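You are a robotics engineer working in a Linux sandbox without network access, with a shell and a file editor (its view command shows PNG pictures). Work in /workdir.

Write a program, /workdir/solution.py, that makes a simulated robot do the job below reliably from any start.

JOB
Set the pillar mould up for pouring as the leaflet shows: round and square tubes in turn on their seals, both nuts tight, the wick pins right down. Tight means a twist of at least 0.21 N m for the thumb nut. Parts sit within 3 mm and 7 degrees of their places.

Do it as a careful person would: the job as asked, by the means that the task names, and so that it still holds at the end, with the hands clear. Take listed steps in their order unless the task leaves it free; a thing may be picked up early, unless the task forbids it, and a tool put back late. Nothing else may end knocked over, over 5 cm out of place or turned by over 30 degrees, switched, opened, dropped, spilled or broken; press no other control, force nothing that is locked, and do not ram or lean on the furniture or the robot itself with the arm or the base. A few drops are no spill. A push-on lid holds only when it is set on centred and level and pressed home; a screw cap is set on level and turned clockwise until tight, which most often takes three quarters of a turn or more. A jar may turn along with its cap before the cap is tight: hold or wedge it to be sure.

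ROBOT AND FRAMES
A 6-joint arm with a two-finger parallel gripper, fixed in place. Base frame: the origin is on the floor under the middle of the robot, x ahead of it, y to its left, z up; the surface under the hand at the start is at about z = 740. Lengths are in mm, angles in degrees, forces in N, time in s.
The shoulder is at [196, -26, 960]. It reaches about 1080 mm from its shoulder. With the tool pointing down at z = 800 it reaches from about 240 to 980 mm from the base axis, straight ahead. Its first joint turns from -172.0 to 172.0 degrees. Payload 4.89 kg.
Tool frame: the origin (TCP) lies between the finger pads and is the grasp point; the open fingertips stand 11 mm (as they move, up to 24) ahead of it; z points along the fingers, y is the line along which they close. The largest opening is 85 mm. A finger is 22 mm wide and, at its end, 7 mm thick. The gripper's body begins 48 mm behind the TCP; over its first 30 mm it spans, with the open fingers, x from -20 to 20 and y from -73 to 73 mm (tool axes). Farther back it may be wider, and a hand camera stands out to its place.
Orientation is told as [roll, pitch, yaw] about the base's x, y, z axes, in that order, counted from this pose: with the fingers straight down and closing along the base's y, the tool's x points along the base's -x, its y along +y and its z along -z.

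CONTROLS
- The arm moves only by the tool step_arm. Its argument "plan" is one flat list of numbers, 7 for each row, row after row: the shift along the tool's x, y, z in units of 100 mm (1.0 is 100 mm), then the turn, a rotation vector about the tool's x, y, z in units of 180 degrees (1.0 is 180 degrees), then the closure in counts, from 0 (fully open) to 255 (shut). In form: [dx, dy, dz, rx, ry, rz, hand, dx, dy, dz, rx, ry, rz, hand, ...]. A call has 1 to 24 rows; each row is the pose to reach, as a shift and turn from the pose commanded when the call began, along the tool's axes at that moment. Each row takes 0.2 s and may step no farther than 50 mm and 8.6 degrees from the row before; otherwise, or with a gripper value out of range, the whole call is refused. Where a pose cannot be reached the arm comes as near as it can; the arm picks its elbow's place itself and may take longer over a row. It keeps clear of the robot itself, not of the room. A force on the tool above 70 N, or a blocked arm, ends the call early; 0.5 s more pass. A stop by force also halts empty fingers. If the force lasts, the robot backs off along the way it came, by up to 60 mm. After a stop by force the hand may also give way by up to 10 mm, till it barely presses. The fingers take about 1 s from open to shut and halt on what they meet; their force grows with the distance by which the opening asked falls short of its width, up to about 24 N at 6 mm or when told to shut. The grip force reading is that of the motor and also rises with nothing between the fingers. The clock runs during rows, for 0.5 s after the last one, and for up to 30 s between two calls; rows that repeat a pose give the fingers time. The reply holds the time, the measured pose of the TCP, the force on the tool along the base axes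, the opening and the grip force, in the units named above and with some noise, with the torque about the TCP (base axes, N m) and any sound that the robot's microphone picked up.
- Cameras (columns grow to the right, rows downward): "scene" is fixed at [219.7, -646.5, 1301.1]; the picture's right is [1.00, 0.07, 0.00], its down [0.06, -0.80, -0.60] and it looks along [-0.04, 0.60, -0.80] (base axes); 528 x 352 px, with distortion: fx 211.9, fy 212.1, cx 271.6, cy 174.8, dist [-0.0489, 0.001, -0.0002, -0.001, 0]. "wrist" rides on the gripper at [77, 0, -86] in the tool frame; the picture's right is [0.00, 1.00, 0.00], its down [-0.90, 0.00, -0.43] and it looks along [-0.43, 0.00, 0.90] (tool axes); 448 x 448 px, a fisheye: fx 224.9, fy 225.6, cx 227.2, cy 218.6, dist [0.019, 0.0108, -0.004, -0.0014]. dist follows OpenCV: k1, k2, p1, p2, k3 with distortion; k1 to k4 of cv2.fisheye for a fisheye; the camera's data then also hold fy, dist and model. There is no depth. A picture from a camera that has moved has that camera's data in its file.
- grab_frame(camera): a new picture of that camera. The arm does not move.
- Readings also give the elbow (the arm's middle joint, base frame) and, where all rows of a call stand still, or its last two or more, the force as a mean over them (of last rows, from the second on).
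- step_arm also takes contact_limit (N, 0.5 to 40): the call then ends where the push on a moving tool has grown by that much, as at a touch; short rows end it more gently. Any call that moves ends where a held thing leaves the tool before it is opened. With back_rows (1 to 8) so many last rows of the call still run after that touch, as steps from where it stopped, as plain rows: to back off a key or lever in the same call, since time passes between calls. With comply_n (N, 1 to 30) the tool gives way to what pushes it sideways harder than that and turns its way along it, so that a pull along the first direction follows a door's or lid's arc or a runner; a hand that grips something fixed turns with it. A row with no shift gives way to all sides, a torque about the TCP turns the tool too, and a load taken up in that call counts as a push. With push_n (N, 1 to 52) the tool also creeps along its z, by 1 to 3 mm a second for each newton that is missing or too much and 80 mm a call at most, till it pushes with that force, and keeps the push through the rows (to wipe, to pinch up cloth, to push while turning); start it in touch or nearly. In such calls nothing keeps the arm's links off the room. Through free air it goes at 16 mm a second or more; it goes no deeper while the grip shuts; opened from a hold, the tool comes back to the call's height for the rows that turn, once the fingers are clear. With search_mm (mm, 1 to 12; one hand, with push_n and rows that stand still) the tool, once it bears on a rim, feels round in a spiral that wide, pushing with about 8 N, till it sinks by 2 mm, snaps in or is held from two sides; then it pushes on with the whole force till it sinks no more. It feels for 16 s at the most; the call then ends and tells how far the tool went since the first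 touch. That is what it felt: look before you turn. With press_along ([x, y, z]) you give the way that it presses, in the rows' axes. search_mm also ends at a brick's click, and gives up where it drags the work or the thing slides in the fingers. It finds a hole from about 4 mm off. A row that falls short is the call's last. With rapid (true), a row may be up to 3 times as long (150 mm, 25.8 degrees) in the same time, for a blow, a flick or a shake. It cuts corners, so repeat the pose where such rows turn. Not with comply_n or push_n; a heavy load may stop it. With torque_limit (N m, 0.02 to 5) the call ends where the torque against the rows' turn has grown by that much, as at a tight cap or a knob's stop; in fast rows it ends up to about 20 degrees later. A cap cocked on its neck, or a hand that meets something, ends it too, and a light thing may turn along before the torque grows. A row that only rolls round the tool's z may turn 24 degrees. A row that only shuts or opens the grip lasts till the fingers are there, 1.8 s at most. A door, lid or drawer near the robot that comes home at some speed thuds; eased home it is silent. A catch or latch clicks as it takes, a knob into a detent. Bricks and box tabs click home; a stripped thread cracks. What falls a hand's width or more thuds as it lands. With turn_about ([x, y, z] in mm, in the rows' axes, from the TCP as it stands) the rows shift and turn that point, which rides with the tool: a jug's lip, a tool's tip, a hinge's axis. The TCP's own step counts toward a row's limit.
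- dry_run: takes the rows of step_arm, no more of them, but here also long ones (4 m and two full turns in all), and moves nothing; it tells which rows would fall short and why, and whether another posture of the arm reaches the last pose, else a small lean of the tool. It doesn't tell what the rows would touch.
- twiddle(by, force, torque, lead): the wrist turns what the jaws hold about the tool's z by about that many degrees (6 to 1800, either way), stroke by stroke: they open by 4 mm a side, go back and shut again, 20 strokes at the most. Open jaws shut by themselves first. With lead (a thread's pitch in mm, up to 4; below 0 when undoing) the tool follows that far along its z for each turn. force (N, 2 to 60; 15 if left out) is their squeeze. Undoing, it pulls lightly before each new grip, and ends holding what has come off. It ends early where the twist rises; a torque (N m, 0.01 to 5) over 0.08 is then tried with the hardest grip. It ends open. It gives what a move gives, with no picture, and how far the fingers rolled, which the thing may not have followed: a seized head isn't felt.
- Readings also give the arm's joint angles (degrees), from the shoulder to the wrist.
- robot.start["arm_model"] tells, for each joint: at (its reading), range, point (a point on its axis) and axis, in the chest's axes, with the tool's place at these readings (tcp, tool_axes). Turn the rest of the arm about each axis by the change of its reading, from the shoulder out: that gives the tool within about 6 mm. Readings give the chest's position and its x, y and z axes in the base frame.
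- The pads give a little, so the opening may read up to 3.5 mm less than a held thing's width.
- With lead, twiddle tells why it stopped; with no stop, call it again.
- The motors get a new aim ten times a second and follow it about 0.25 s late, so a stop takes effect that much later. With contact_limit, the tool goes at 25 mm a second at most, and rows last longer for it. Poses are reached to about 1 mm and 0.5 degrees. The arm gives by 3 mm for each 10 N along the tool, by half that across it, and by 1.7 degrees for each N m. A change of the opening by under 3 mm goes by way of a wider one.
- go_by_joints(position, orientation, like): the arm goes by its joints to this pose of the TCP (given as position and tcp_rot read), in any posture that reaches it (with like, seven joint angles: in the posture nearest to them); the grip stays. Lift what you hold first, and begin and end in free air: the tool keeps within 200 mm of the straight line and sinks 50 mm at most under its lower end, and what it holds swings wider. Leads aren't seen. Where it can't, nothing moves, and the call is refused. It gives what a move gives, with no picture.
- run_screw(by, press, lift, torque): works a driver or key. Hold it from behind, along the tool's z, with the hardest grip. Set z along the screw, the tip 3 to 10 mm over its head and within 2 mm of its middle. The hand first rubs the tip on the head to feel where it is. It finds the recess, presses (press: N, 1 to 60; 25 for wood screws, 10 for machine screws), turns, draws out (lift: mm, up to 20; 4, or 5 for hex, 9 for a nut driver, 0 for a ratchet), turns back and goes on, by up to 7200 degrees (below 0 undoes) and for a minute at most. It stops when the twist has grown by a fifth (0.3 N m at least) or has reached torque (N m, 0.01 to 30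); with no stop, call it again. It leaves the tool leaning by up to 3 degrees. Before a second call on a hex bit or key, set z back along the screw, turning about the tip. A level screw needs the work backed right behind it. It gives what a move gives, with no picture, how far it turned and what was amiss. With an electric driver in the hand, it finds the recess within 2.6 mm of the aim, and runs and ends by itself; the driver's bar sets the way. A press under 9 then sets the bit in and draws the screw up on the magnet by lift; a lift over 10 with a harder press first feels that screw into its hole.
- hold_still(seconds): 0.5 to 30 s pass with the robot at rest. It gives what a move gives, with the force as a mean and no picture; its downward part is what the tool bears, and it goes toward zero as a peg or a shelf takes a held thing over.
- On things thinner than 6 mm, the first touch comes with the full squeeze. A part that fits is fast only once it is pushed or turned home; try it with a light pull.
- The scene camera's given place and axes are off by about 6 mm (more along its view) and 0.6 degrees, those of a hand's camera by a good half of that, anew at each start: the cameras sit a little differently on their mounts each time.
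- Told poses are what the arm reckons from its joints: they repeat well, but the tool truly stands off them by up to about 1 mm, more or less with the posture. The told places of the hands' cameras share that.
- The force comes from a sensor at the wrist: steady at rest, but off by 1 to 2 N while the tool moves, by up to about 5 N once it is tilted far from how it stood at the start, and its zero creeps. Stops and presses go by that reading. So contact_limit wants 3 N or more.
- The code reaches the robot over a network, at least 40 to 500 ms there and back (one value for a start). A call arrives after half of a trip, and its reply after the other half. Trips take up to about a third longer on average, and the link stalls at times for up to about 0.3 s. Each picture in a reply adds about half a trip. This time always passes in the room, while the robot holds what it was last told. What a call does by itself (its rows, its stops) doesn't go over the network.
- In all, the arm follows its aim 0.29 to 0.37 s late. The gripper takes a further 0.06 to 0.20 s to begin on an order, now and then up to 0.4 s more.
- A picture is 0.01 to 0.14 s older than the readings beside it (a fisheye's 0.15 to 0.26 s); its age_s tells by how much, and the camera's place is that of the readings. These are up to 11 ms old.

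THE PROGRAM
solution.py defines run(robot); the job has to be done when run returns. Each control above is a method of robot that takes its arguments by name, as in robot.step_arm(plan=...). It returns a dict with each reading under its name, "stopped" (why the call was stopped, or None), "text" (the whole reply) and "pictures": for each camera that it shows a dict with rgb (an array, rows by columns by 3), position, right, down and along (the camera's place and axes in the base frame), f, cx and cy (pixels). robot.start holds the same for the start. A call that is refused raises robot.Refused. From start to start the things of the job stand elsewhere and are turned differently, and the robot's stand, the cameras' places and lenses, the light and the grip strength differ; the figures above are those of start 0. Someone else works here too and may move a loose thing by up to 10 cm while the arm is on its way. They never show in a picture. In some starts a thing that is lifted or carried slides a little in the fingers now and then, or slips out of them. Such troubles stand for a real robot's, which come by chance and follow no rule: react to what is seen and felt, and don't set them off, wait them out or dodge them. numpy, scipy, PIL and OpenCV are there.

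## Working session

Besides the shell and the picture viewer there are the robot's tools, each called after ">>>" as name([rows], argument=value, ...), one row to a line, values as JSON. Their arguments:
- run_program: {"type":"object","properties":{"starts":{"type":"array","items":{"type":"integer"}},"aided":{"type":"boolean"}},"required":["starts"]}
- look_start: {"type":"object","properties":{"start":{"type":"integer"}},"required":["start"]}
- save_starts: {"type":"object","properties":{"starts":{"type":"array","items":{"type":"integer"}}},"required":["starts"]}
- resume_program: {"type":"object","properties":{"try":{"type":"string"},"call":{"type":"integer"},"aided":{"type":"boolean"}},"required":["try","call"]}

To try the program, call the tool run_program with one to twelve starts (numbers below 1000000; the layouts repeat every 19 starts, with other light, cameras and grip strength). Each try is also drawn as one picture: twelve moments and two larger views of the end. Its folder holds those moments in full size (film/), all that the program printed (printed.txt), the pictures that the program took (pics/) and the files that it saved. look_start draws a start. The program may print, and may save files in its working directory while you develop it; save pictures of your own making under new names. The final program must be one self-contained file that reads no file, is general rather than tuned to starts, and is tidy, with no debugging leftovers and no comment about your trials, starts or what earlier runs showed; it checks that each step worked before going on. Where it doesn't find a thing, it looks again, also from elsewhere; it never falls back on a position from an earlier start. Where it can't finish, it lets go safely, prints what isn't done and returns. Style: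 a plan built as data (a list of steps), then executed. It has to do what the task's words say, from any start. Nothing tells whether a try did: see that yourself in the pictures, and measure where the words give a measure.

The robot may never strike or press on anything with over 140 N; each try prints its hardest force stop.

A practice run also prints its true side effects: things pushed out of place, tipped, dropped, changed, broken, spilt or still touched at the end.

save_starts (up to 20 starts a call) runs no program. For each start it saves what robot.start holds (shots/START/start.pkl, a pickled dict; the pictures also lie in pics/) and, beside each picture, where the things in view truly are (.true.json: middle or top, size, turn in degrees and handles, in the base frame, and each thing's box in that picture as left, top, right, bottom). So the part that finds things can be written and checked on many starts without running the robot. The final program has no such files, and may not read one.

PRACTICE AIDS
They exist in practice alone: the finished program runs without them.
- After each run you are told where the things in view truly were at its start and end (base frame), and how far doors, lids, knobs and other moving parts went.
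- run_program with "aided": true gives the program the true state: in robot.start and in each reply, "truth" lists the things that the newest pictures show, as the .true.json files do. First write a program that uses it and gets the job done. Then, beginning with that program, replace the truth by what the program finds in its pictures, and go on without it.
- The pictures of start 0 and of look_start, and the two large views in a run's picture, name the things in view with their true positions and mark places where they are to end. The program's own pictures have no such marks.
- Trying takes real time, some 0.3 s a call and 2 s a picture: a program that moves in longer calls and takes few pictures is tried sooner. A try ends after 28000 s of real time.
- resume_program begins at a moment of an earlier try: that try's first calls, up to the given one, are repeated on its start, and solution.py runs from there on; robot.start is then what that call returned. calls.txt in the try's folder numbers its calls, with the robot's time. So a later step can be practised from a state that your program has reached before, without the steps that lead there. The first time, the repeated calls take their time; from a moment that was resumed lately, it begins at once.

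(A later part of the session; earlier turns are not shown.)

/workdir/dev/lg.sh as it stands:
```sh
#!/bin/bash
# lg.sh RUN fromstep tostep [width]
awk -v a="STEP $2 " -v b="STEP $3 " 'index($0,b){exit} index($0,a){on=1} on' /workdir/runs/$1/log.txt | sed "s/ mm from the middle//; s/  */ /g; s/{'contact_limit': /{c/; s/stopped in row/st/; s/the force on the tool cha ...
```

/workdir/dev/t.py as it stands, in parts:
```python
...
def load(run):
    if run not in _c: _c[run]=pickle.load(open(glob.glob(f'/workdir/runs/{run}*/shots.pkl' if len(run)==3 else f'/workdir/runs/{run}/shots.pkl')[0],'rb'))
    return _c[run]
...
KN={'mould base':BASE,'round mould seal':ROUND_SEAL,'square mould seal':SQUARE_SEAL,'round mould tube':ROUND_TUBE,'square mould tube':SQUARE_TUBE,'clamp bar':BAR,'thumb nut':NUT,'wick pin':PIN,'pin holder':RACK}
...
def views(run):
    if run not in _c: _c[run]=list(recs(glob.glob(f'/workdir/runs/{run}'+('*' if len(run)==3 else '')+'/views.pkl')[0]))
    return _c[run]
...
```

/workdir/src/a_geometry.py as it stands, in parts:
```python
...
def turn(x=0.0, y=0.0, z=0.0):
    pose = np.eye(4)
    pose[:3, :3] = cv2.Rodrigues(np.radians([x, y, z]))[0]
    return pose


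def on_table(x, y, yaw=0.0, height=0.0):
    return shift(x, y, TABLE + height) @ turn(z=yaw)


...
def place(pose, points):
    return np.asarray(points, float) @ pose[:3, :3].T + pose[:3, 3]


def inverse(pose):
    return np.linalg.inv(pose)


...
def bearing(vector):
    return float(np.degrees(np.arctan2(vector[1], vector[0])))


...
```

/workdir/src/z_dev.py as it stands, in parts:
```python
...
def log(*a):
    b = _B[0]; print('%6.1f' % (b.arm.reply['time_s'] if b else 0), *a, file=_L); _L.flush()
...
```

>>> run_program(starts=[21,22,25,26,27,19], aided=true)

```text
start 21: the program ran to its end; ended at 535 s after 316 calls; force stops 0; side effects: none; picture: runs/015_start21/film.png
truly, at the start (base frame, mm): mould base middle [722.0, -310.0, 800.0], turned -134.0 degrees; round mould seal middle [716.0, -102.0, 750.0], turned -140.0 degrees; round mould tube middle [881.0, -56.0, 772.0], turned 30.0 degrees; wick pin middle [466.0, -506.0, 799.0], turned -133.0 degrees; square mould seal middle [695.0, -183.0, 750.0], turned -118.0 degrees; square mould tube middle [809.0, -88.0, 772.0], turned -140.0 degrees; wick pin middle [496.0, -537.0, 799.0], turned -133.0 degrees; round mould seal middle [561.0, -275.0, 750.0], turned 139.0 degrees; round mould tube middle [1025.0, -103.0, 772.0], turned -123.0 degrees; wick pin middle [531.0, -568.0, 799.0], turned -133.0 degrees; square mould seal middle [504.0, -333.0, 750.0], turned 114.0 degrees; square mould tube middle [1057.0, -279.0, 772.0], turned -89.0 degrees; wick pin middle [562.0, -599.0, 799.0], turned -133.0 degrees; round mould seal middle [639.0, -238.0, 750.0], turned -121.0 degrees; round mould tube middle [947.0, -148.0, 772.0], turned 112.0 degrees; wick pin middle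 [596.0, -628.0, 799.0], turned -133.0 degrees
truly, at the end (base frame, mm): mould base middle [722.0, -310.0, 800.0], turned -134.0 degrees; round mould seal middle [803.0, -226.0, 764.0], turned -135.0 degrees; round mould tube middle [722.0, -310.0, 799.0], turned -11.0 degrees; wick pin middle [466.0, -506.0, 799.0], turned -133.0 degrees; square mould seal middle [682.0, -352.0, 764.0], turned 136.0 degrees; square mould tube middle [681.0, -352.0, 799.0], turned 136.0 degrees; wick pin middle [496.0, -537.0, 799.0], turned -133.0 degrees; round mould seal middle [722.0, -310.0, 764.0], turned -134.0 degrees; round mould tube middle [1026.0, -127.0, 761.0], turned -158.0 degrees; wick pin middle [531.0, -568.0, 799.0], turned -133.0 degrees; square mould seal middle [762.0, -268.0, 764.0], turned 136.0 degrees; square mould tube middle [762.0, -268.0, 799.0], turned -44.0 degrees; wick pin middle [562.0, -599.0, 799.0], turned -133.0 degrees; round mould seal middle [641.0, -393.0, 764.0], turned 46.0 degrees; round mould tube middle [641.0, -393.0, 799.0], turned -81.0 degrees; wick pin middle [596.0, -628.0, 799.0], turned -133.0 degrees
fit the seals: stopped in row 3: the held thing left the tool; the commanded pose is now the measured one
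fit the tubes: stopped in row 3: the held thing left the tool; the commanded pose is now the measured one
fit the tubes: no round tube is to be seen where the hand can take it
fit the tubes: no round tube is to be seen where the hand can take it
Not done: fit the tubes; fit the clamp bar; put the nuts on; run the nuts down; tighten the nuts; fit the wick pins; take the hand away
sim 535 real 602 calls 316 views 99

start 22: the program ran to its end; ended at 821 s after 492 calls; force stops 0; side effects: none; picture: runs/015_start22/film.png
truly, at the start (base frame, mm): mould base middle [639.0, -459.0, 800.0], turned -132.0 degrees; round mould seal middle [667.0, -163.0, 750.0], turned -151.0 degrees; round mould tube middle [759.0, -88.0, 772.0], turned 59.0 degrees; square mould seal middle [580.0, -365.0, 750.0], turned 153.0 degrees; square mould tube middle [657.0, -326.0, 772.0], turned -138.0 degrees; round mould seal middle [353.0, -445.0, 750.0], turned -69.0 degrees; round mould tube middle [841.0, -179.0, 772.0], turned 53.0 degrees; square mould seal middle [461.0, -455.0, 750.0], turned 158.0 degrees; square mould tube middle [963.0, -438.0, 772.0], turned 143.0 degrees; round mould seal middle [483.0, -306.0, 750.0], turned 38.0 degrees; round mould tube middle [786.0, -262.0, 772.0], turned -115.0 degrees; clamp bar middle [698.0, -538.0, 747.0], turned -132.0 degrees; thumb nut middle [437.0, -544.0, 747.0], turned -26.0 degrees; thumb nut middle [507.0, -635.0, 747.0], turned -71.0 degrees; succulent ornament middle [890.0, -98.0, 755.0], turned -135.0 degrees
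truly, at the end (base frame, mm): mould base middle [639.0, -459.0, 800.0], turned -132.0 degrees; round mould seal middle [717.0, -373.0, 764.0], turned -132.0 degrees; round mould tube middle [717.0, -373.0, 799.0], turned 32.0 degrees; wick pin middle [639.0, -460.0, 811.0], turned -132.0 degrees; square mould seal middle [600.0, -502.0, 764.0], turned 138.0 degrees; square mould tube middle [599.0, -502.0, 799.0], turned 138.0 degrees; round mould seal middle [561.0, -545.0, 764.0], turned 138.0 degrees; round mould tube middle [639.0, -459.0, 799.0], turned 11.0 degrees; wick pin middle [600.0, -503.0, 811.0], turned -132.0 degrees; square mould seal middle [678.0, -416.0, 764.0], turned -43.0 degrees; square mould tube middle [678.0, -416.0, 799.0], turned -132.0 degrees; wick pin middle [678.0, -416.0, 812.0], turned 48.0 degrees; round mould seal middle [639.0, -459.0, 764.0], turned -42.0 degrees; round mould tube middle [561.0, -545.0, 799.0], turned 83.0 degrees; wick pin middle [717.0, -373.0, 812.0], turned -117.0 degrees; clamp bar middle [638.0, -459.0, 839.0], turned -132.0 degrees
fit the seals: the round seal is not between the fingers
The mould is set up.
sim 821 real 1240 calls 492 views 104

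start 25: the program ran to its end; ended at 961 s after 472 calls; force stops 0; side effects: none; picture: runs/015_start25/film.png
truly, at the start (base frame, mm): mould base middle [635.0, -437.0, 800.0], turned -119.0 degrees; round mould seal middle [645.0, -237.0, 750.0], turned -112.0 degrees; round mould tube middle [679.0, -115.0, 772.0], turned -93.0 degrees; wick pin middle [332.0, -604.0, 799.0], turned -134.0 degrees; square mould seal middle [602.0, -293.0, 750.0], turned -135.0 degrees; square mould tube middle [753.0, -247.0, 772.0], turned -150.0 degrees; wick pin middle [362.0, -635.0, 799.0], turned -134.0 degrees; round mould seal middle [465.0, -434.0, 750.0], turned -40.0 degrees; round mould tube middle [778.0, -160.0, 772.0], turned -128.0 degrees; wick pin middle [397.0, -666.0, 799.0], turned -134.0 degrees; square mould seal middle [356.0, -461.0, 750.0], turned 74.0 degrees; square mould tube middle [972.0, -426.0, 772.0], turned -161.0 degrees; wick pin middle [427.0, -698.0, 799.0], turned -134.0 degrees; round mould seal middle [481.0, -311.0, 750.0], turned -27.0 degrees; round mould tube middle [832.0, -308.0, 772.0], turned 16.0 degrees; wick pin middle [460.0, -727.0, 799.0], turned -134.0 degrees
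truly, at the end (base frame, mm): mould base middle [634.0, -436.0, 800.0], turned -119.0 degrees; round mould seal middle [691.0, -336.0, 764.0], turned -119.0 degrees; round mould tube middle [691.0, -336.0, 799.0], turned -107.0 degrees; wick pin middle [692.0, -336.0, 811.0], turned -89.0 degrees; square mould seal middle [607.0, -487.0, 764.0], turned 61.0 degrees; square mould tube middle [606.0, -487.0, 799.0], turned -119.0 degrees; wick pin middle [634.0, -437.0, 811.0], turned -104.0 degrees; round mould seal middle [578.0, -538.0, 764.0], turned 151.0 degrees; round mould tube middle [635.0, -436.0, 799.0], turned -158.0 degrees; wick pin middle [578.0, -538.0, 811.0], turned 136.0 degrees; square mould seal middle [663.0, -387.0, 764.0], turned -119.0 degrees; square mould tube middle [663.0, -386.0, 799.0], turned -30.0 degrees; wick pin middle [606.0, -488.0, 811.0], turned -119.0 degrees; round mould seal middle [635.0, -436.0, 764.0], turned -28.0 degrees; round mould tube middle [578.0, -538.0, 799.0], turned -164.0 degrees; wick pin middle [663.0, -386.0, 811.0], turned 60.0 degrees
The mould is set up.
sim 960 real 1536 calls 472 views 99

start 26: the program ran to its end; ended at 803 s after 470 calls; force stops 0; side effects: none; picture: runs/015_start26/film.png
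truly, at the start (base frame, mm): mould base middle [652.0, -367.0, 800.0], turned -140.0 degrees; round mould seal middle [709.0, -150.0, 750.0], turned -35.0 degrees; round mould tube middle [768.0, -111.0, 772.0], turned -130.0 degrees; wick pin middle [340.0, -517.0, 799.0], turned -139.0 degrees; square mould seal middle [633.0, -229.0, 750.0], turned -94.0 degrees; square mould tube middle [807.0, -193.0, 772.0], turned -130.0 degrees; wick pin middle [367.0, -550.0, 799.0], turned -139.0 degrees; round mould seal middle [503.0, -351.0, 750.0], turned 36.0 degrees; round mould tube middle [899.0, -217.0, 772.0], turned 20.0 degrees; wick pin middle [399.0, -584.0, 799.0], turned -139.0 degrees; square mould seal middle [420.0, -387.0, 750.0], turned 26.0 degrees; square mould tube middle [1045.0, -260.0, 772.0], turned 152.0 degrees; wick pin middle [426.0, -618.0, 799.0], turned -139.0 degrees; round mould seal middle [549.0, -280.0, 750.0], turned -89.0 degrees; round mould tube middle [801.0, -402.0, 772.0], turned -147.0 degrees; wick pin middle [457.0, -651.0, 799.0], turned -139.0 degrees
truly, at the end (base frame, mm): mould base middle [652.0, -367.0, 800.0], turned -141.0 degrees; round mould seal middle [741.0, -294.0, 764.0], turned -51.0 degrees; round mould tube middle [652.0, -367.0, 799.0], turned 180.0 degrees; wick pin middle [742.0, -294.0, 811.0], turned -96.0 degrees; square mould seal middle [607.0, -404.0, 764.0], turned -140.0 degrees; square mould tube middle [607.0, -404.0, 799.0], turned 130.0 degrees; wick pin middle [652.0, -368.0, 811.0], turned -140.0 degrees; round mould seal middle [562.0, -441.0, 764.0], turned -140.0 degrees; round mould tube middle [742.0, -293.0, 799.0], turned 0.0 degrees; wick pin middle [562.0, -441.0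, 811.0], turned 115.0 degrees; square mould seal middle [696.0, -331.0, 764.0], turned 130.0 degrees; square mould tube middle [696.0, -330.0, 799.0], turned -141.0 degrees; wick pin middle [607.0, -404.0, 811.0], turned -141.0 degrees; round mould seal middle [652.0, -367.0, 764.0], turned -140.0 degrees; round mould tube middle [562.0, -441.0, 799.0], turned 42.0 degrees; wick pin middle [697.0, -330.0, 811.0], turned 39.0 degrees
The mould is set up.
sim 803 real 1203 calls 470 views 99

start 27: the program ran to its end; ended at 912 s after 484 calls; force stops 0; side effects: none; picture: runs/015_start27/film.png
truly, at the start (base frame, mm): mould base middle [661.0, -379.0, 800.0], turned -142.0 degrees; round mould seal middle [658.0, -168.0, 750.0], turned -136.0 degrees; round mould tube middle [755.0, -148.0, 772.0], turned -127.0 degrees; wick pin middle [363.0, -559.0, 799.0], turned -130.0 degrees; square mould seal middle [607.0, -244.0, 750.0], turned 159.0 degrees; square mould tube middle [818.0, -200.0, 772.0], turned -140.0 degrees; wick pin middle [395.0, -588.0, 799.0], turned -130.0 degrees; round mould seal middle [496.0, -367.0, 750.0], turned 3.0 degrees; round mould tube middle [908.0, -140.0, 772.0], turned 40.0 degrees; wick pin middle [431.0, -617.0, 799.0], turned -130.0 degrees; square mould seal middle [380.0, -449.0, 750.0], turned 35.0 degrees; square mould tube middle [1014.0, -286.0, 772.0], turned 81.0 degrees; wick pin middle [463.0, -646.0, 799.0], turned -130.0 degrees; round mould seal middle [520.0, -278.0, 750.0], turned 141.0 degrees; round mould tube middle [875.0, -259.0, 772.0], turned -113.0 degrees; wick pin middle [499.0, -674.0, 799.0], turned -130.0 degrees
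truly, at the end (base frame, mm): mould base middle [661.0, -379.0, 800.0], turned -142.0 degrees; round mould seal middle [753.0, -308.0, 764.0], turned -142.0 degrees; round mould tube middle [661.0, -379.0, 799.0], turned -179.0 degrees; wick pin middle [753.0, -308.0, 811.0], turned -97.0 degrees; square mould seal middle [615.0, -415.0, 764.0], turned 128.0 degrees; square mould tube middle [615.0, -415.0, 799.0], turned 128.0 degrees; wick pin middle [661.0, -380.0, 811.0], turned -127.0 degrees; round mould seal middle [661.0, -379.0, 764.0], turned -52.0 degrees; round mould tube middle [753.0, -308.0, 799.0], turned 18.0 degrees; wick pin middle [570.0, -451.0, 811.0], turned 173.0 degrees; square mould seal middle [707.0, -343.0, 764.0], turned 128.0 degrees; square mould tube middle [707.0, -343.0, 799.0], turned 128.0 degrees; wick pin middle [615.0, -415.0, 811.0], turned -127.0 degrees; round mould seal middle [570.0, -450.0, 764.0], turned -52.0 degrees; round mould tube middle [569.0, -450.0, 799.0], turned 59.0 degrees; wick pin middle [707.0, -343.0, 811.0], turned 53.0 degrees
fit the seals: the square seal is not between the fingers
The mould is set up.
sim 912 real 1444 calls 484 views 105

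start 19: the program ran to its end; ended at 306 s after 220 calls; force stops 0; side effects: gang seal on the floor; picture: runs/015_start19/film.png
truly, at the start (base frame, mm): mould base middle [481.0, -385.0, 800.0], turned -135.0 degrees; round mould seal middle [600.0, -137.0, 750.0], turned 9.0 degrees; round mould tube middle [653.0, -62.0, 772.0], turned -34.0 degrees; wick pin middle [252.0, -532.0, 799.0], turned -139.0 degrees; square mould seal middle [486.0, -252.0, 750.0], turned -37.0 degrees; square mould tube middle [648.0, -204.0, 772.0], turned -136.0 degrees; wick pin middle [279.0, -566.0, 799.0], turned -139.0 degrees; round mould seal middle [360.0, -340.0, 750.0], turned 20.0 degrees; round mould tube middle [737.0, -152.0, 772.0], turned 92.0 degrees; wick pin middle [311.0, -600.0, 799.0], turned -139.0 degrees; square mould seal middle [286.0, -378.0, 750.0], turned -32.0 degrees; square mould tube middle [802.0, -347.0, 772.0], turned 35.0 degrees; wick pin middle [338.0, -634.0, 799.0], turned -139.0 degrees; round mould seal middle [442.0, -308.0, 750.0], turned -125.0 degrees; round mould tube middle [702.0, -253.0, 772.0], turned -111.0 degrees; wick pin middle [368.0, -667.0, 799.0], turned -139.0 degrees
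truly, at the end (base frame, mm): mould base middle [481.0, -385.0, 800.0], turned -135.0 degrees; round mould seal middle [482.0, -385.0, 764.0], turned -46.0 degrees; round mould tube middle [653.0, -62.0, 772.0], turned -34.0 degrees; wick pin middle [252.0, -532.0, 799.0], turned -139.0 degrees; square mould seal middle [440.0, -426.0, 764.0], turned -45.0 degrees; square mould tube middle [648.0, -204.0, 772.0], turned -136.0 degrees; wick pin middle [279.0, -566.0, 799.0], turned -139.0 degrees; round mould seal middle [399.0, -467.0, 764.0], turned -135.0 degrees; round mould tube middle [737.0, -152.0, 772.0], turned 92.0 degrees; wick pin middle [311.0, -600.0, 799.0], turned -139.0 degrees; square mould seal middle [523.0, -345.0, 764.0], turned 134.0 degrees; square mould tube middle [802.0, -347.0, 772.0], turned 35.0 degrees; wick pin middle [338.0, -634.0, 799.0], turned -139.0 degrees; round mould seal middle [457.0, 392.0, 10.0], turned -158.0 degrees; round mould tube middle [702.0, -253.0, 772.0], turned -111.0 degrees; wick pin middle [368.0, -667.0, 799.0], turned -139.0 degrees
fit the seals: the round seal is not between the fingers
fit the seals: stopped in row 3: the held thing left the tool; the commanded pose is now the measured one
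fit the seals: no round seal is to be seen where the hand can take it
fit the seals: no round seal is to be seen where the hand can take it
fit the seals: no round seal is to be seen where the hand can take it
Not done: fit the seals; fit the tubes; fit the clamp bar; put the nuts on; run the nuts down; tighten the nuts; fit the wick pins; take the hand away
sim 306 real 355 calls 220 views 83
```

```bash
cd /workdir; cat > dev/ev.sh <<'EOF'
#!/bin/bash
# ev.sh RUN [pattern]: notable events
for d in /workdir/runs/$1*; do echo "== $(basename $d)"; grep -h "${2:-SLID\|MOVED\|left the\|thud\|crack\|SETBACK}" $d/log.txt | sed "s/ mm from the middle//; s/  */ /g; s/{'contact_limit': /{c/; s/stopped in row/st/; s/the force on the tool changed.*/force/; s/ F \[.*gap/ gap/; s/the twist at the wrist//" | cut -c1-${3:-170}; done
EOF
chmod +x dev/ev.sh; dev/ev.sh 015
```

```text
== 015_start19
 44.4 SETBACK the round seal is not between the fingers v12 0.13/0.99 [443.0, -306.2, 767.5]
 107.8 #81 {} [384.5, -234.6, 902.9] gap 0.0 j6 74.6 heard: thud, thud, thud | st 3: the held thing left the tool; the commanded pose is now the measured one
 109.9 SETBACK st 3: the held thing left the tool; the commanded pose is now the measured one v24 0.97/0.99 [384.5, -234.6, 902.9]
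 212.7 SETBACK no round seal is to be seen where the hand can take it v50 0.97/0.97 [147.8, -474.3, 939.8]
 259.3 SETBACK no round seal is to be seen where the hand can take it v66 0.98/0.97 [148.5, -473.7, 940.0]
 306.3 SETBACK no round seal is to be seen where the hand can take it v82 0.97/0.97 [148.4, -474.5, 939.9]
== 015_start21
 157.4 #94 {} [505.4, -332.8, 812.7] gap 0.0 j6 -75.5 st 3: the held thing left the tool; the commanded pose is now the measured one
 159.7 SETBACK st 3: the held thing left the tool; the commanded pose is now the measured one v27 0.95/0.98 [505.4, -332.8, 812.7]
 331.8 v55 hold [-0.1 0. 68.8 0.1 -0. ] 0.65/0.67 0.95/0.70 0.95/0.69 SLID true-est [ 0.4 -0.2 -0.7] tilt 0
 419.2 #251 {} [1021.9, -105.7, 939.5] gap 0.0 j6 -46.1 st 3: the held thing left the tool; the commanded pose is now the measured one
 421.3 SETBACK st 3: the held thing left the tool; the commanded pose is now the measured one v66 0.86/0.99 [1021.9, -105.7, 939.5]
 478.1 SETBACK no round tube is to be seen where the hand can take it v82 0.00/0.00 [390.6, -406.7, 939.9]
 534.7 SETBACK no round tube is to be seen where the hand can take it v98 0.00/0.00 [391.2, -406.8, 939.9]
== 015_start22
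 48.1 SETBACK the round seal is not between the fingers v12 0.09/0.99 [483.7, -305.4, 767.8]
 382.9 v71 mould [-3.4 0.3 0. -0.5] 0.87/0.05 MOVED
 414.0 v76 mould [ 3. -0.5 0. 0.4] 0.86/0.17 MOVED
== 015_start25
== 015_start26
== 015_start27
 140.1 SETBACK the square seal is not between the fingers v27 0.05/0.98 [380.4, -449.4, 767.8]
```

```bash
cd /workdir && for r in 015_start19 015_start21 010_start2; do grep -B3 -A4 'left the tool' runs/$r/log.txt | grep -v 'SETBACK\|STEP\|observe' | sed 's/  */ /g' | cut -c1-150; done; sed -n '76,83p' runs/015_start19/calls.txt | cut -c1-200; sed -n '248,252p' runs/015_start21/calls.txt | cut -c1-200; dev/ev.sh 015_start2[2567] 'rolled' 200 | sed 's/\[.*j6//'
```

```text
 98.9 grasp round seal [ 384.7 -235.2 0. 50. ] lean 0 roll 75 open 62 merit 7.4 true-est [ 0.3 0.2 -0.5] tilt 0
 102.2 #77 {'contact_limit': 7} [384.8, -234.9, 767.7] F [-0.1, -0.1, 0.7] T [-0.01, -0.01, 0.02] gap 61.9 j6 74.6 
 107.8 v24 picked [-0.2 -0. 27.7 0. -0. ] 0.97/0.99 gap 46.0
 107.8 #81 {} [384.5, -234.6, 902.9] F [0.4, 0.5, 0.3] T [-0.07, 0.05, 0.01] gap 0.0 j6 74.6 heard: thud, thud, thud | stopped in row 3: the held thin
 113.0 grasp round seal [ 599.2 -136.8 0. 9.5] lean 0 roll 52 open 62 merit 8.0 true-est [ 0.8 -0.2 -0.5] tilt 0
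 116.3 #87 {'contact_limit': 7} [599.7, -136.5, 767.8] F [-0.4, 0.3, -0.2] T [-0.06, -0.06, 0.03] gap 61.2 j6 52.4 
 147.8 grasp square seal [ 505.9 -332.6 0. 24.7] lean 0 roll -75 open 62 merit 8.0 true-est [-1.9 -0.4 -0.5] tilt 0
 152.1 #91 {'contact_limit': 7} [505.3, -332.8, 767.8] F [-0.4, -0.3, -0.1] T [0.05, -0.05, 0.0] gap 61.6 j6 -75.5 
 157.4 #94 {} [505.4, -332.8, 812.7] F [0.0, -0.3, -0.6] T [0.05, 0.01, -0.01] gap 0.0 j6 -75.5 stopped in row 3: the held thing left the tool; the co
--
 408.1 grasp round tube [1024.9 -103.5 0. 0. ] lean 20 roll -46 open 58 merit 2.0 true-est [ 0.1 0.5 -0.5] tilt 0
 412.0 #247 {'contact_limit': 7} [1021.4, -105.2, 804.5] F [-0.5, -0.6, 0.1] T [0.05, -0.05, 0.04] gap 58.0 j6 -46.2 
 419.2 v66 picked [17.9 -0. 62.1 20. 1.6] 0.86/0.99 gap 42.0
 419.2 #251 {} [1021.9, -105.7, 939.5] F [-0.2, -0.5, 0.2] T [0.07, -0.02, 0.03] gap 0.0 j6 -46.1 stopped in row 3: the held thing left the tool; the 
 102.1 grasp round seal [ 561.5 -274.3 0. 48.6] lean 0 roll -1 open 62 merit 8.0 true-est [-0.5 -0.7 -0.5] tilt 0
 105.6 #68 {'contact_limit': 7} [561.4, -274.0, 767.7] F [0.0, 0.1, -0.1] T [-0.01, -0.01, 0.02] gap 61.9 j6 -0.9 
 111.7 v21 picked [-0.3 -0. 27.7 0.2 -0. ] 0.99/0.99 gap 46.0
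 113.1 #73 {} [642.4, -292.1, 902.6] F [0.4, -0.3, -0.6] T [0.04, 0.02, 0.01] gap 0.0 j6 -41.9 heard: thud | stopped in row 8: the held thing left the
 118.3 grasp round seal [ 717.1 -100.1 0. 39.5] lean 0 roll -60 open 62 merit 8.0 true-est [-1.1 -1.9 -0.5] tilt 0
 121.8 #79 {'contact_limit': 7} [717.8, -100.5, 767.6] F [-0.1, 0.1, 0.2] T [-0.02, -0.02, 0.03] gap 61.2 j6 -59.7 
76 102.2 s step_arm
77 104.2 s step_arm
78 104.3 s grab_frame
79 106.4 s step_arm
80 107.8 s step_arm
81 109.9 s step_arm
82 110.8 s go_by_joints
83 113.0 s step_arm
248 415.1 s grab_frame
249 417.6 s step_arm
250 419.2 s step_arm
251 421.3 s step_arm
252 422.5 s go_by_joints
== 015_start22
 578.4 #384 {}  17.7 fingers rolled: 414.0 | strokes: 5 | stopped:  rose to the torque asked for
 624.0 #389 {}  56.4 fingers rolled: 133.0 | strokes: 3 | stopped:  rose to the torque asked for
 648.6 #394 {}  -40.6 fingers rolled: 16.0 | strokes: 2 | stopped:  rose to the torque asked for
 668.0 #399 {}  -56.9 fingers rolled: 0.0 | strokes: 2 | stopped:  rose to the torque asked for
== 015_start25
 676.1 #362 {}  54.6 fingers rolled: 338.0 | strokes: 4 | stopped:  rose to the torque asked for
 715.4 #367 {}  39.6 fingers rolled: 286.0 | strokes: 4 | stopped:  rose to the torque asked for
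 754.0 #372 {}  -92.1 fingers rolled: 27.0 | strokes: 2 | stopped:  rose to the torque asked for
 776.5 #377 {}  -47.9 fingers rolled: 8.0 | strokes: 2 | stopped:  rose to the torque asked for
== 015_start26
 548.5 #359 {}  40.8 fingers rolled: 334.0 | strokes: 4 | stopped:  rose to the torque asked for
 584.9 #364 {}  47.7 fingers rolled: 287.0 | strokes: 4 | stopped:  rose to the torque asked for
 621.5 #369 {}  -47.6 fingers rolled: 8.0 | strokes: 2 | stopped:  rose to the torque asked for
 641.2 #374 {}  -32.1 fingers rolled: 19.0 | strokes: 2 | stopped:  rose to the torque asked for
== 015_start27
 629.0 #376 {}  49.1 fingers rolled: 337.0 | strokes: 4 | stopped:  rose to the torque asked for
 666.0 #381 {}  25.1 fingers rolled: 304.0 | strokes: 4 | stopped:  rose to the torque asked for
 702.1 #386 {}  -6.6 fingers rolled: 54.0 | strokes: 2 | stopped:  rose to the torque asked for
 725.9 #391 {}  10.8 fingers rolled: 238.0 | strokes: 4 | stopped:  rose to the torque asked for
```

View /workdir/runs/015_start19/film.png

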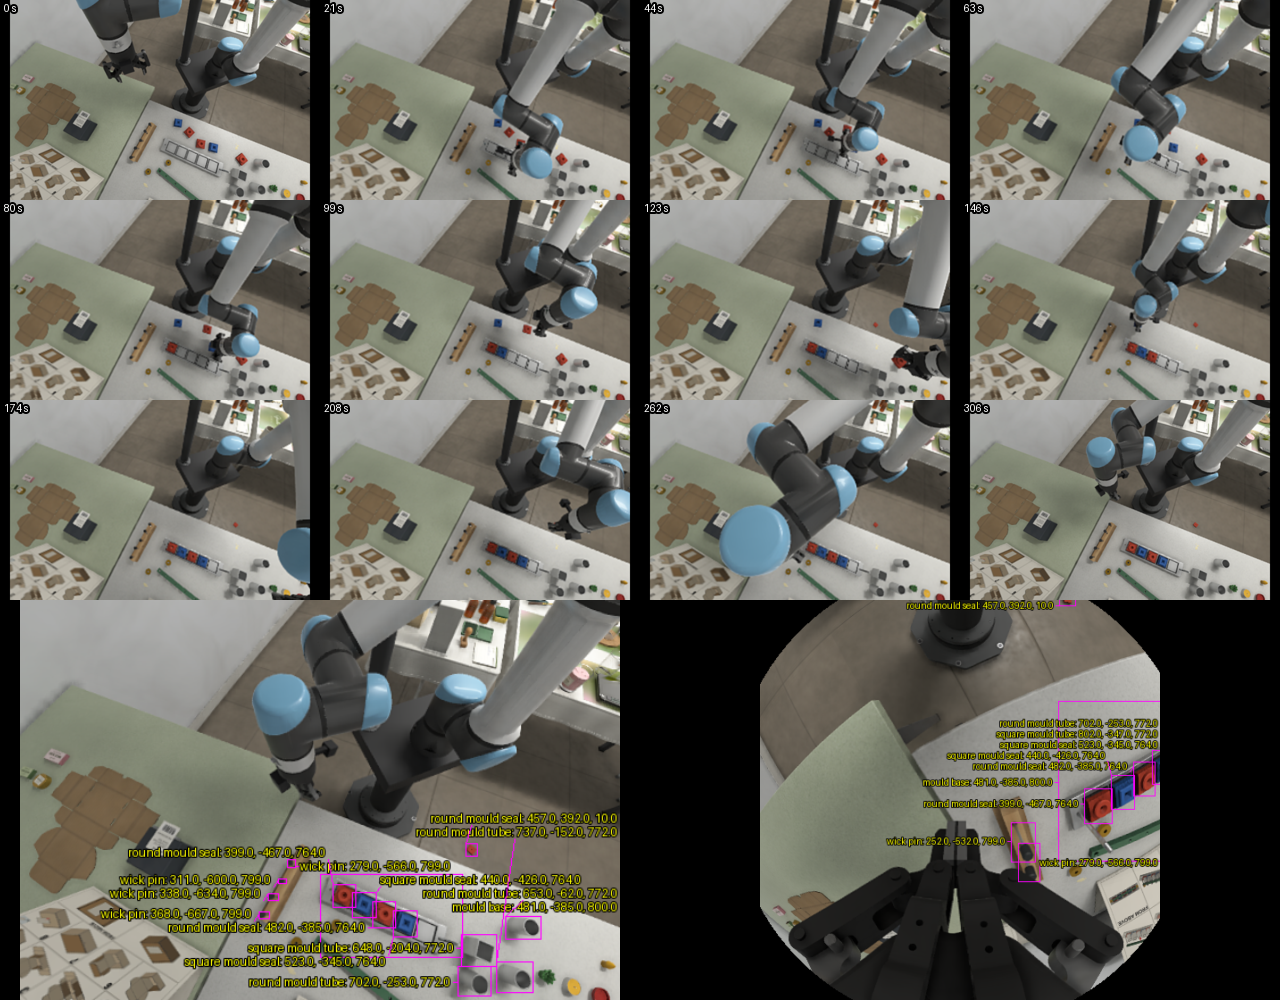

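```bash
cd /workdir && python3 - <<'EOF'
import glob,re,numpy as np
for f in sorted(glob.glob('runs/01[015]_*/log.txt')):
    n=0;o=[]
    for l in open(f):
        if 'picked' in l: n+=1
        if 'grasp ' in l: k=' '.join(l.split()[2:4])
        m=re.search(r'hold.*true-est \[(.*)\] tilt (\d+)',l)
        if m and not ('010' in f and 'pin' in k):
            e=np.array(m.group(1).split(),float)
            if np.abs(e).max()>2 or int(m.group(2))>2: o.append((k,e.tolist(),m.group(2)))
    print(f[5:17],n,o[:5])
EOF
grep 'grasp square seal' runs/015_start21/log.txt | cut -c1-70;  grep 'grasp round seal' runs/010_start2/log.txt | cut -c1-70; dev/lg.sh 015_start21 4 5; dev/ev.sh 015 'push_n' | cut -c1-20,75-170
```

```text
010_start1/l 13 [('round tube', [0.2, 0.6, 2.1], '0'), ('round tube', [0.8, -0.2, 2.1], '0'), ('round tube', [-1.1, -2.1, -1.1], '0')]
010_start2/l 9 [('round seal', [-0.4, -1.3, -0.4], '3'), ('round tube', [1.1, 0.4, 4.3], '0'), ('round tube', [1.0, 0.6, 2.2], '0'), ('square tube', [-0.8, -1.1, -1.1], '3')]
010_start5/l 15 [('square seal', [-0.4, -1.1, 3.1], '0'), ('square seal', [-0.6, -1.0, 3.5], '0')]
011_start1/l 13 []
011_start3/l 6 []
011_start5/l 13 []
015_start19/ 5 []
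015_start21/ 11 []
015_start22/ 20 []
015_start25/ 19 []
015_start26/ 19 []
015_start27/ 19 []
  82.6   grasp square seal [ 695.1 -183.1    0.    61.8] lean 0 roll 0
 147.8   grasp square seal [ 505.9 -332.6    0.    24.7] lean 0 roll -
 182.0   grasp square seal [ 504.5 -333.4    0.    24.5] lean 0 roll -
  38.1   grasp round seal [ 639.6 -237.1    0.    59.3] lean 0 roll -4
 102.1   grasp round seal [ 561.5 -274.3    0.    48.6] lean 0 roll -1
 118.3   grasp round seal [ 717.1 -100.1    0.    39.5] lean 0 roll -6
 180.4   grasp round seal [ 585.7 -277.2    0.    61.4] lean 0 roll -1
 110.5 STEP 4 fit the seals call 65 real 126
 116.1 v21 observe 2 1 3 2 1 2 1 5
 116.1 grasp round seal [ 561.6 -275.2 0. 48.7] lean 0 roll -1 open 62 merit 8.0 true-est [-0.6 0.2 -0.5] tilt 0
 120.3 #71 {c7} [561.9, -275.2, 767.6] F [0.0, -0.1, 0.3] T [-0.01, -0.01, 0.01] gap 61.6 j6 -1.3 
 127.1 v22 picked [ 0.3 -0. 27.6 0.2 0. ] 0.96/0.99 gap 46.0
 132.0 v23 hold [ 0.5 0.1 27.6 0.2 -0. ] 0.99/0.63 0.99/0.63 0.99/0.63 true-est [ 0.5 -0.2 -0.6] tilt 0
 132.0 v23 mould [-0.4 -0.2 0. -0. ] 0.99/0.46 
 134.8 v24 hold [ 0.5 0. 27.6 0.2 0. ] 0.89/0.63 0.90/0.63 0.91/0.63 true-est [ 0.2 -0.1 -0.6] tilt 0
 136.5 #81 {c6} [722.4, -309.8, 782.1] F [-0.4, 0.0, 1.7] T [-0.01, -0.02, 0.01] gap 46.0 j6 -81.6 
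 138.7 #82 {c6} [722.4, -309.8, 782.0] F [-0.2, -0.1, 4.7] T [0.06, 0.08, -0.01] gap 46.0 j6 -81.5 
 140.0 let go at [-0.3 -0.2 14.4]
 143.5 v25 sits True [ 0.3 0.1 0. -0.1] 0.95/0.76 true-est [-0.1 -0.3 -0.5] tilt 0
== 015_start19
== 015_start21
== 015_start22
 387.3 #282 {'push_n j6 -96.7 the tool went since the first touch: [1.6, 2.6, -28.3] | st 3: it sank and bears again
== 015_start25
 309.6 #181 {'push_n j6 73.5 the tool went since the first touch: [-0.6, 1.1, -0.1]
== 015_start26
== 015_start27
 212.2 #137 {'push_n j6 -72.4 the tool went since the first touch: [-1.3, 0.3, -3.5] | st 3: it sank and bears again
```

```bash
cd /workdir && cat > /tmp/c.py <<'EOF'
exec(open('/workdir/dev/t.py').read())
import json,collections
names=collections.Counter()
for d in sorted(glob.glob('runs/01[015]_*')):
    R=views(d[5:]); T={}
    base=R[-1]['state']['base']
    for r in R:
        for t in r['truth'] or []:
            if t['name'] not in KN: T[t['name'],round(t['centre'][0]/10)]=t
    print(d[5:],[(t['name'][:14],np.round(place(inverse(base),t['centre'])[:2]).tolist(),t['size'],round((t['yaw']-bearing(base[:3,0])+90)%180-90)) for t in T.values() if t['size'][2]>35])
    for t in T.values(): names[t['name'],tuple(t['size'])]+=1
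print(names)
EOF
python3 /tmp/c.py | cut -c1-900
```

```text
010_start1 []
010_start2 []
010_start5 []
011_start1 []
011_start3 [('mould leaflet', [-40.0, -267.0], [420.0, 193.0, 265.0], 4)]
011_start5 []
015_start19 []
015_start21 []
015_start22 [('mould leaflet', [-39.0, -266.0], [420.0, 193.0, 265.0], 4)]
015_start25 []
015_start26 []
015_start27 []
Counter({('succulent ornament', (36.0, 36.0, 30.0)): 6, ('beeswax tealight', (38.0, 38.0, 23.0)): 3, ('mould leaflet', (420.0, 193.0, 265.0)): 2, ('flame finial', (21.0, 21.0, 34.0)): 1})
```

```bash
cd /workdir && ls shots/0; cat > /tmp/c.py <<'EOF'
exec(open('/workdir/dev/t.py').read())
import json,collections
names=collections.Counter()
for s in range(19):
    T=[]
    for f in glob.glob(f'shots/{s}/**/*.true.json',recursive=True):
        j=json.load(open(f)); T+= j if isinstance(j,list) else j.get('things',[])
    b=[t for t in T if t['name']=='mould base']
    if not b: print(s,'nobase'); continue
    base=on_table(*b[0]['centre'][:2],b[0]['yaw'])
    if base[:2,1]@base[:2,3]>0: base=base@turn(z=180)
    o={(t['name'][:10],tuple(np.int32(place(inverse(base),t['centre'])[:2]).tolist()),round((t['yaw']-bearing(base[:3,0])+90)%180-90) if 'leaf' in t['name'] else '') for t in T if t['name'] not in KN and 'centre' in t}
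    print(s,sorted(o,key=lambda a:np.hypot(*a[1]))[:4])
    for t in T:
        if t['name'] not in KN: names[t['name'],tuple(t.get('size',()))]+=1
print(names)
EOF
python3 /tmp/c.py | cut -c1-700
```

```text
pics
start.pkl
0 []
1 []
2 []
3 []
4 []
5 []
6 []
7 []
8 []
9 []
10 []
11 []
12 []
13 []
14 []
15 []
16 [('succulent ', (423, 77), '')]
17 []
18 []
Counter({('succulent ornament', (36.0, 36.0, 30.0)): 2})
```

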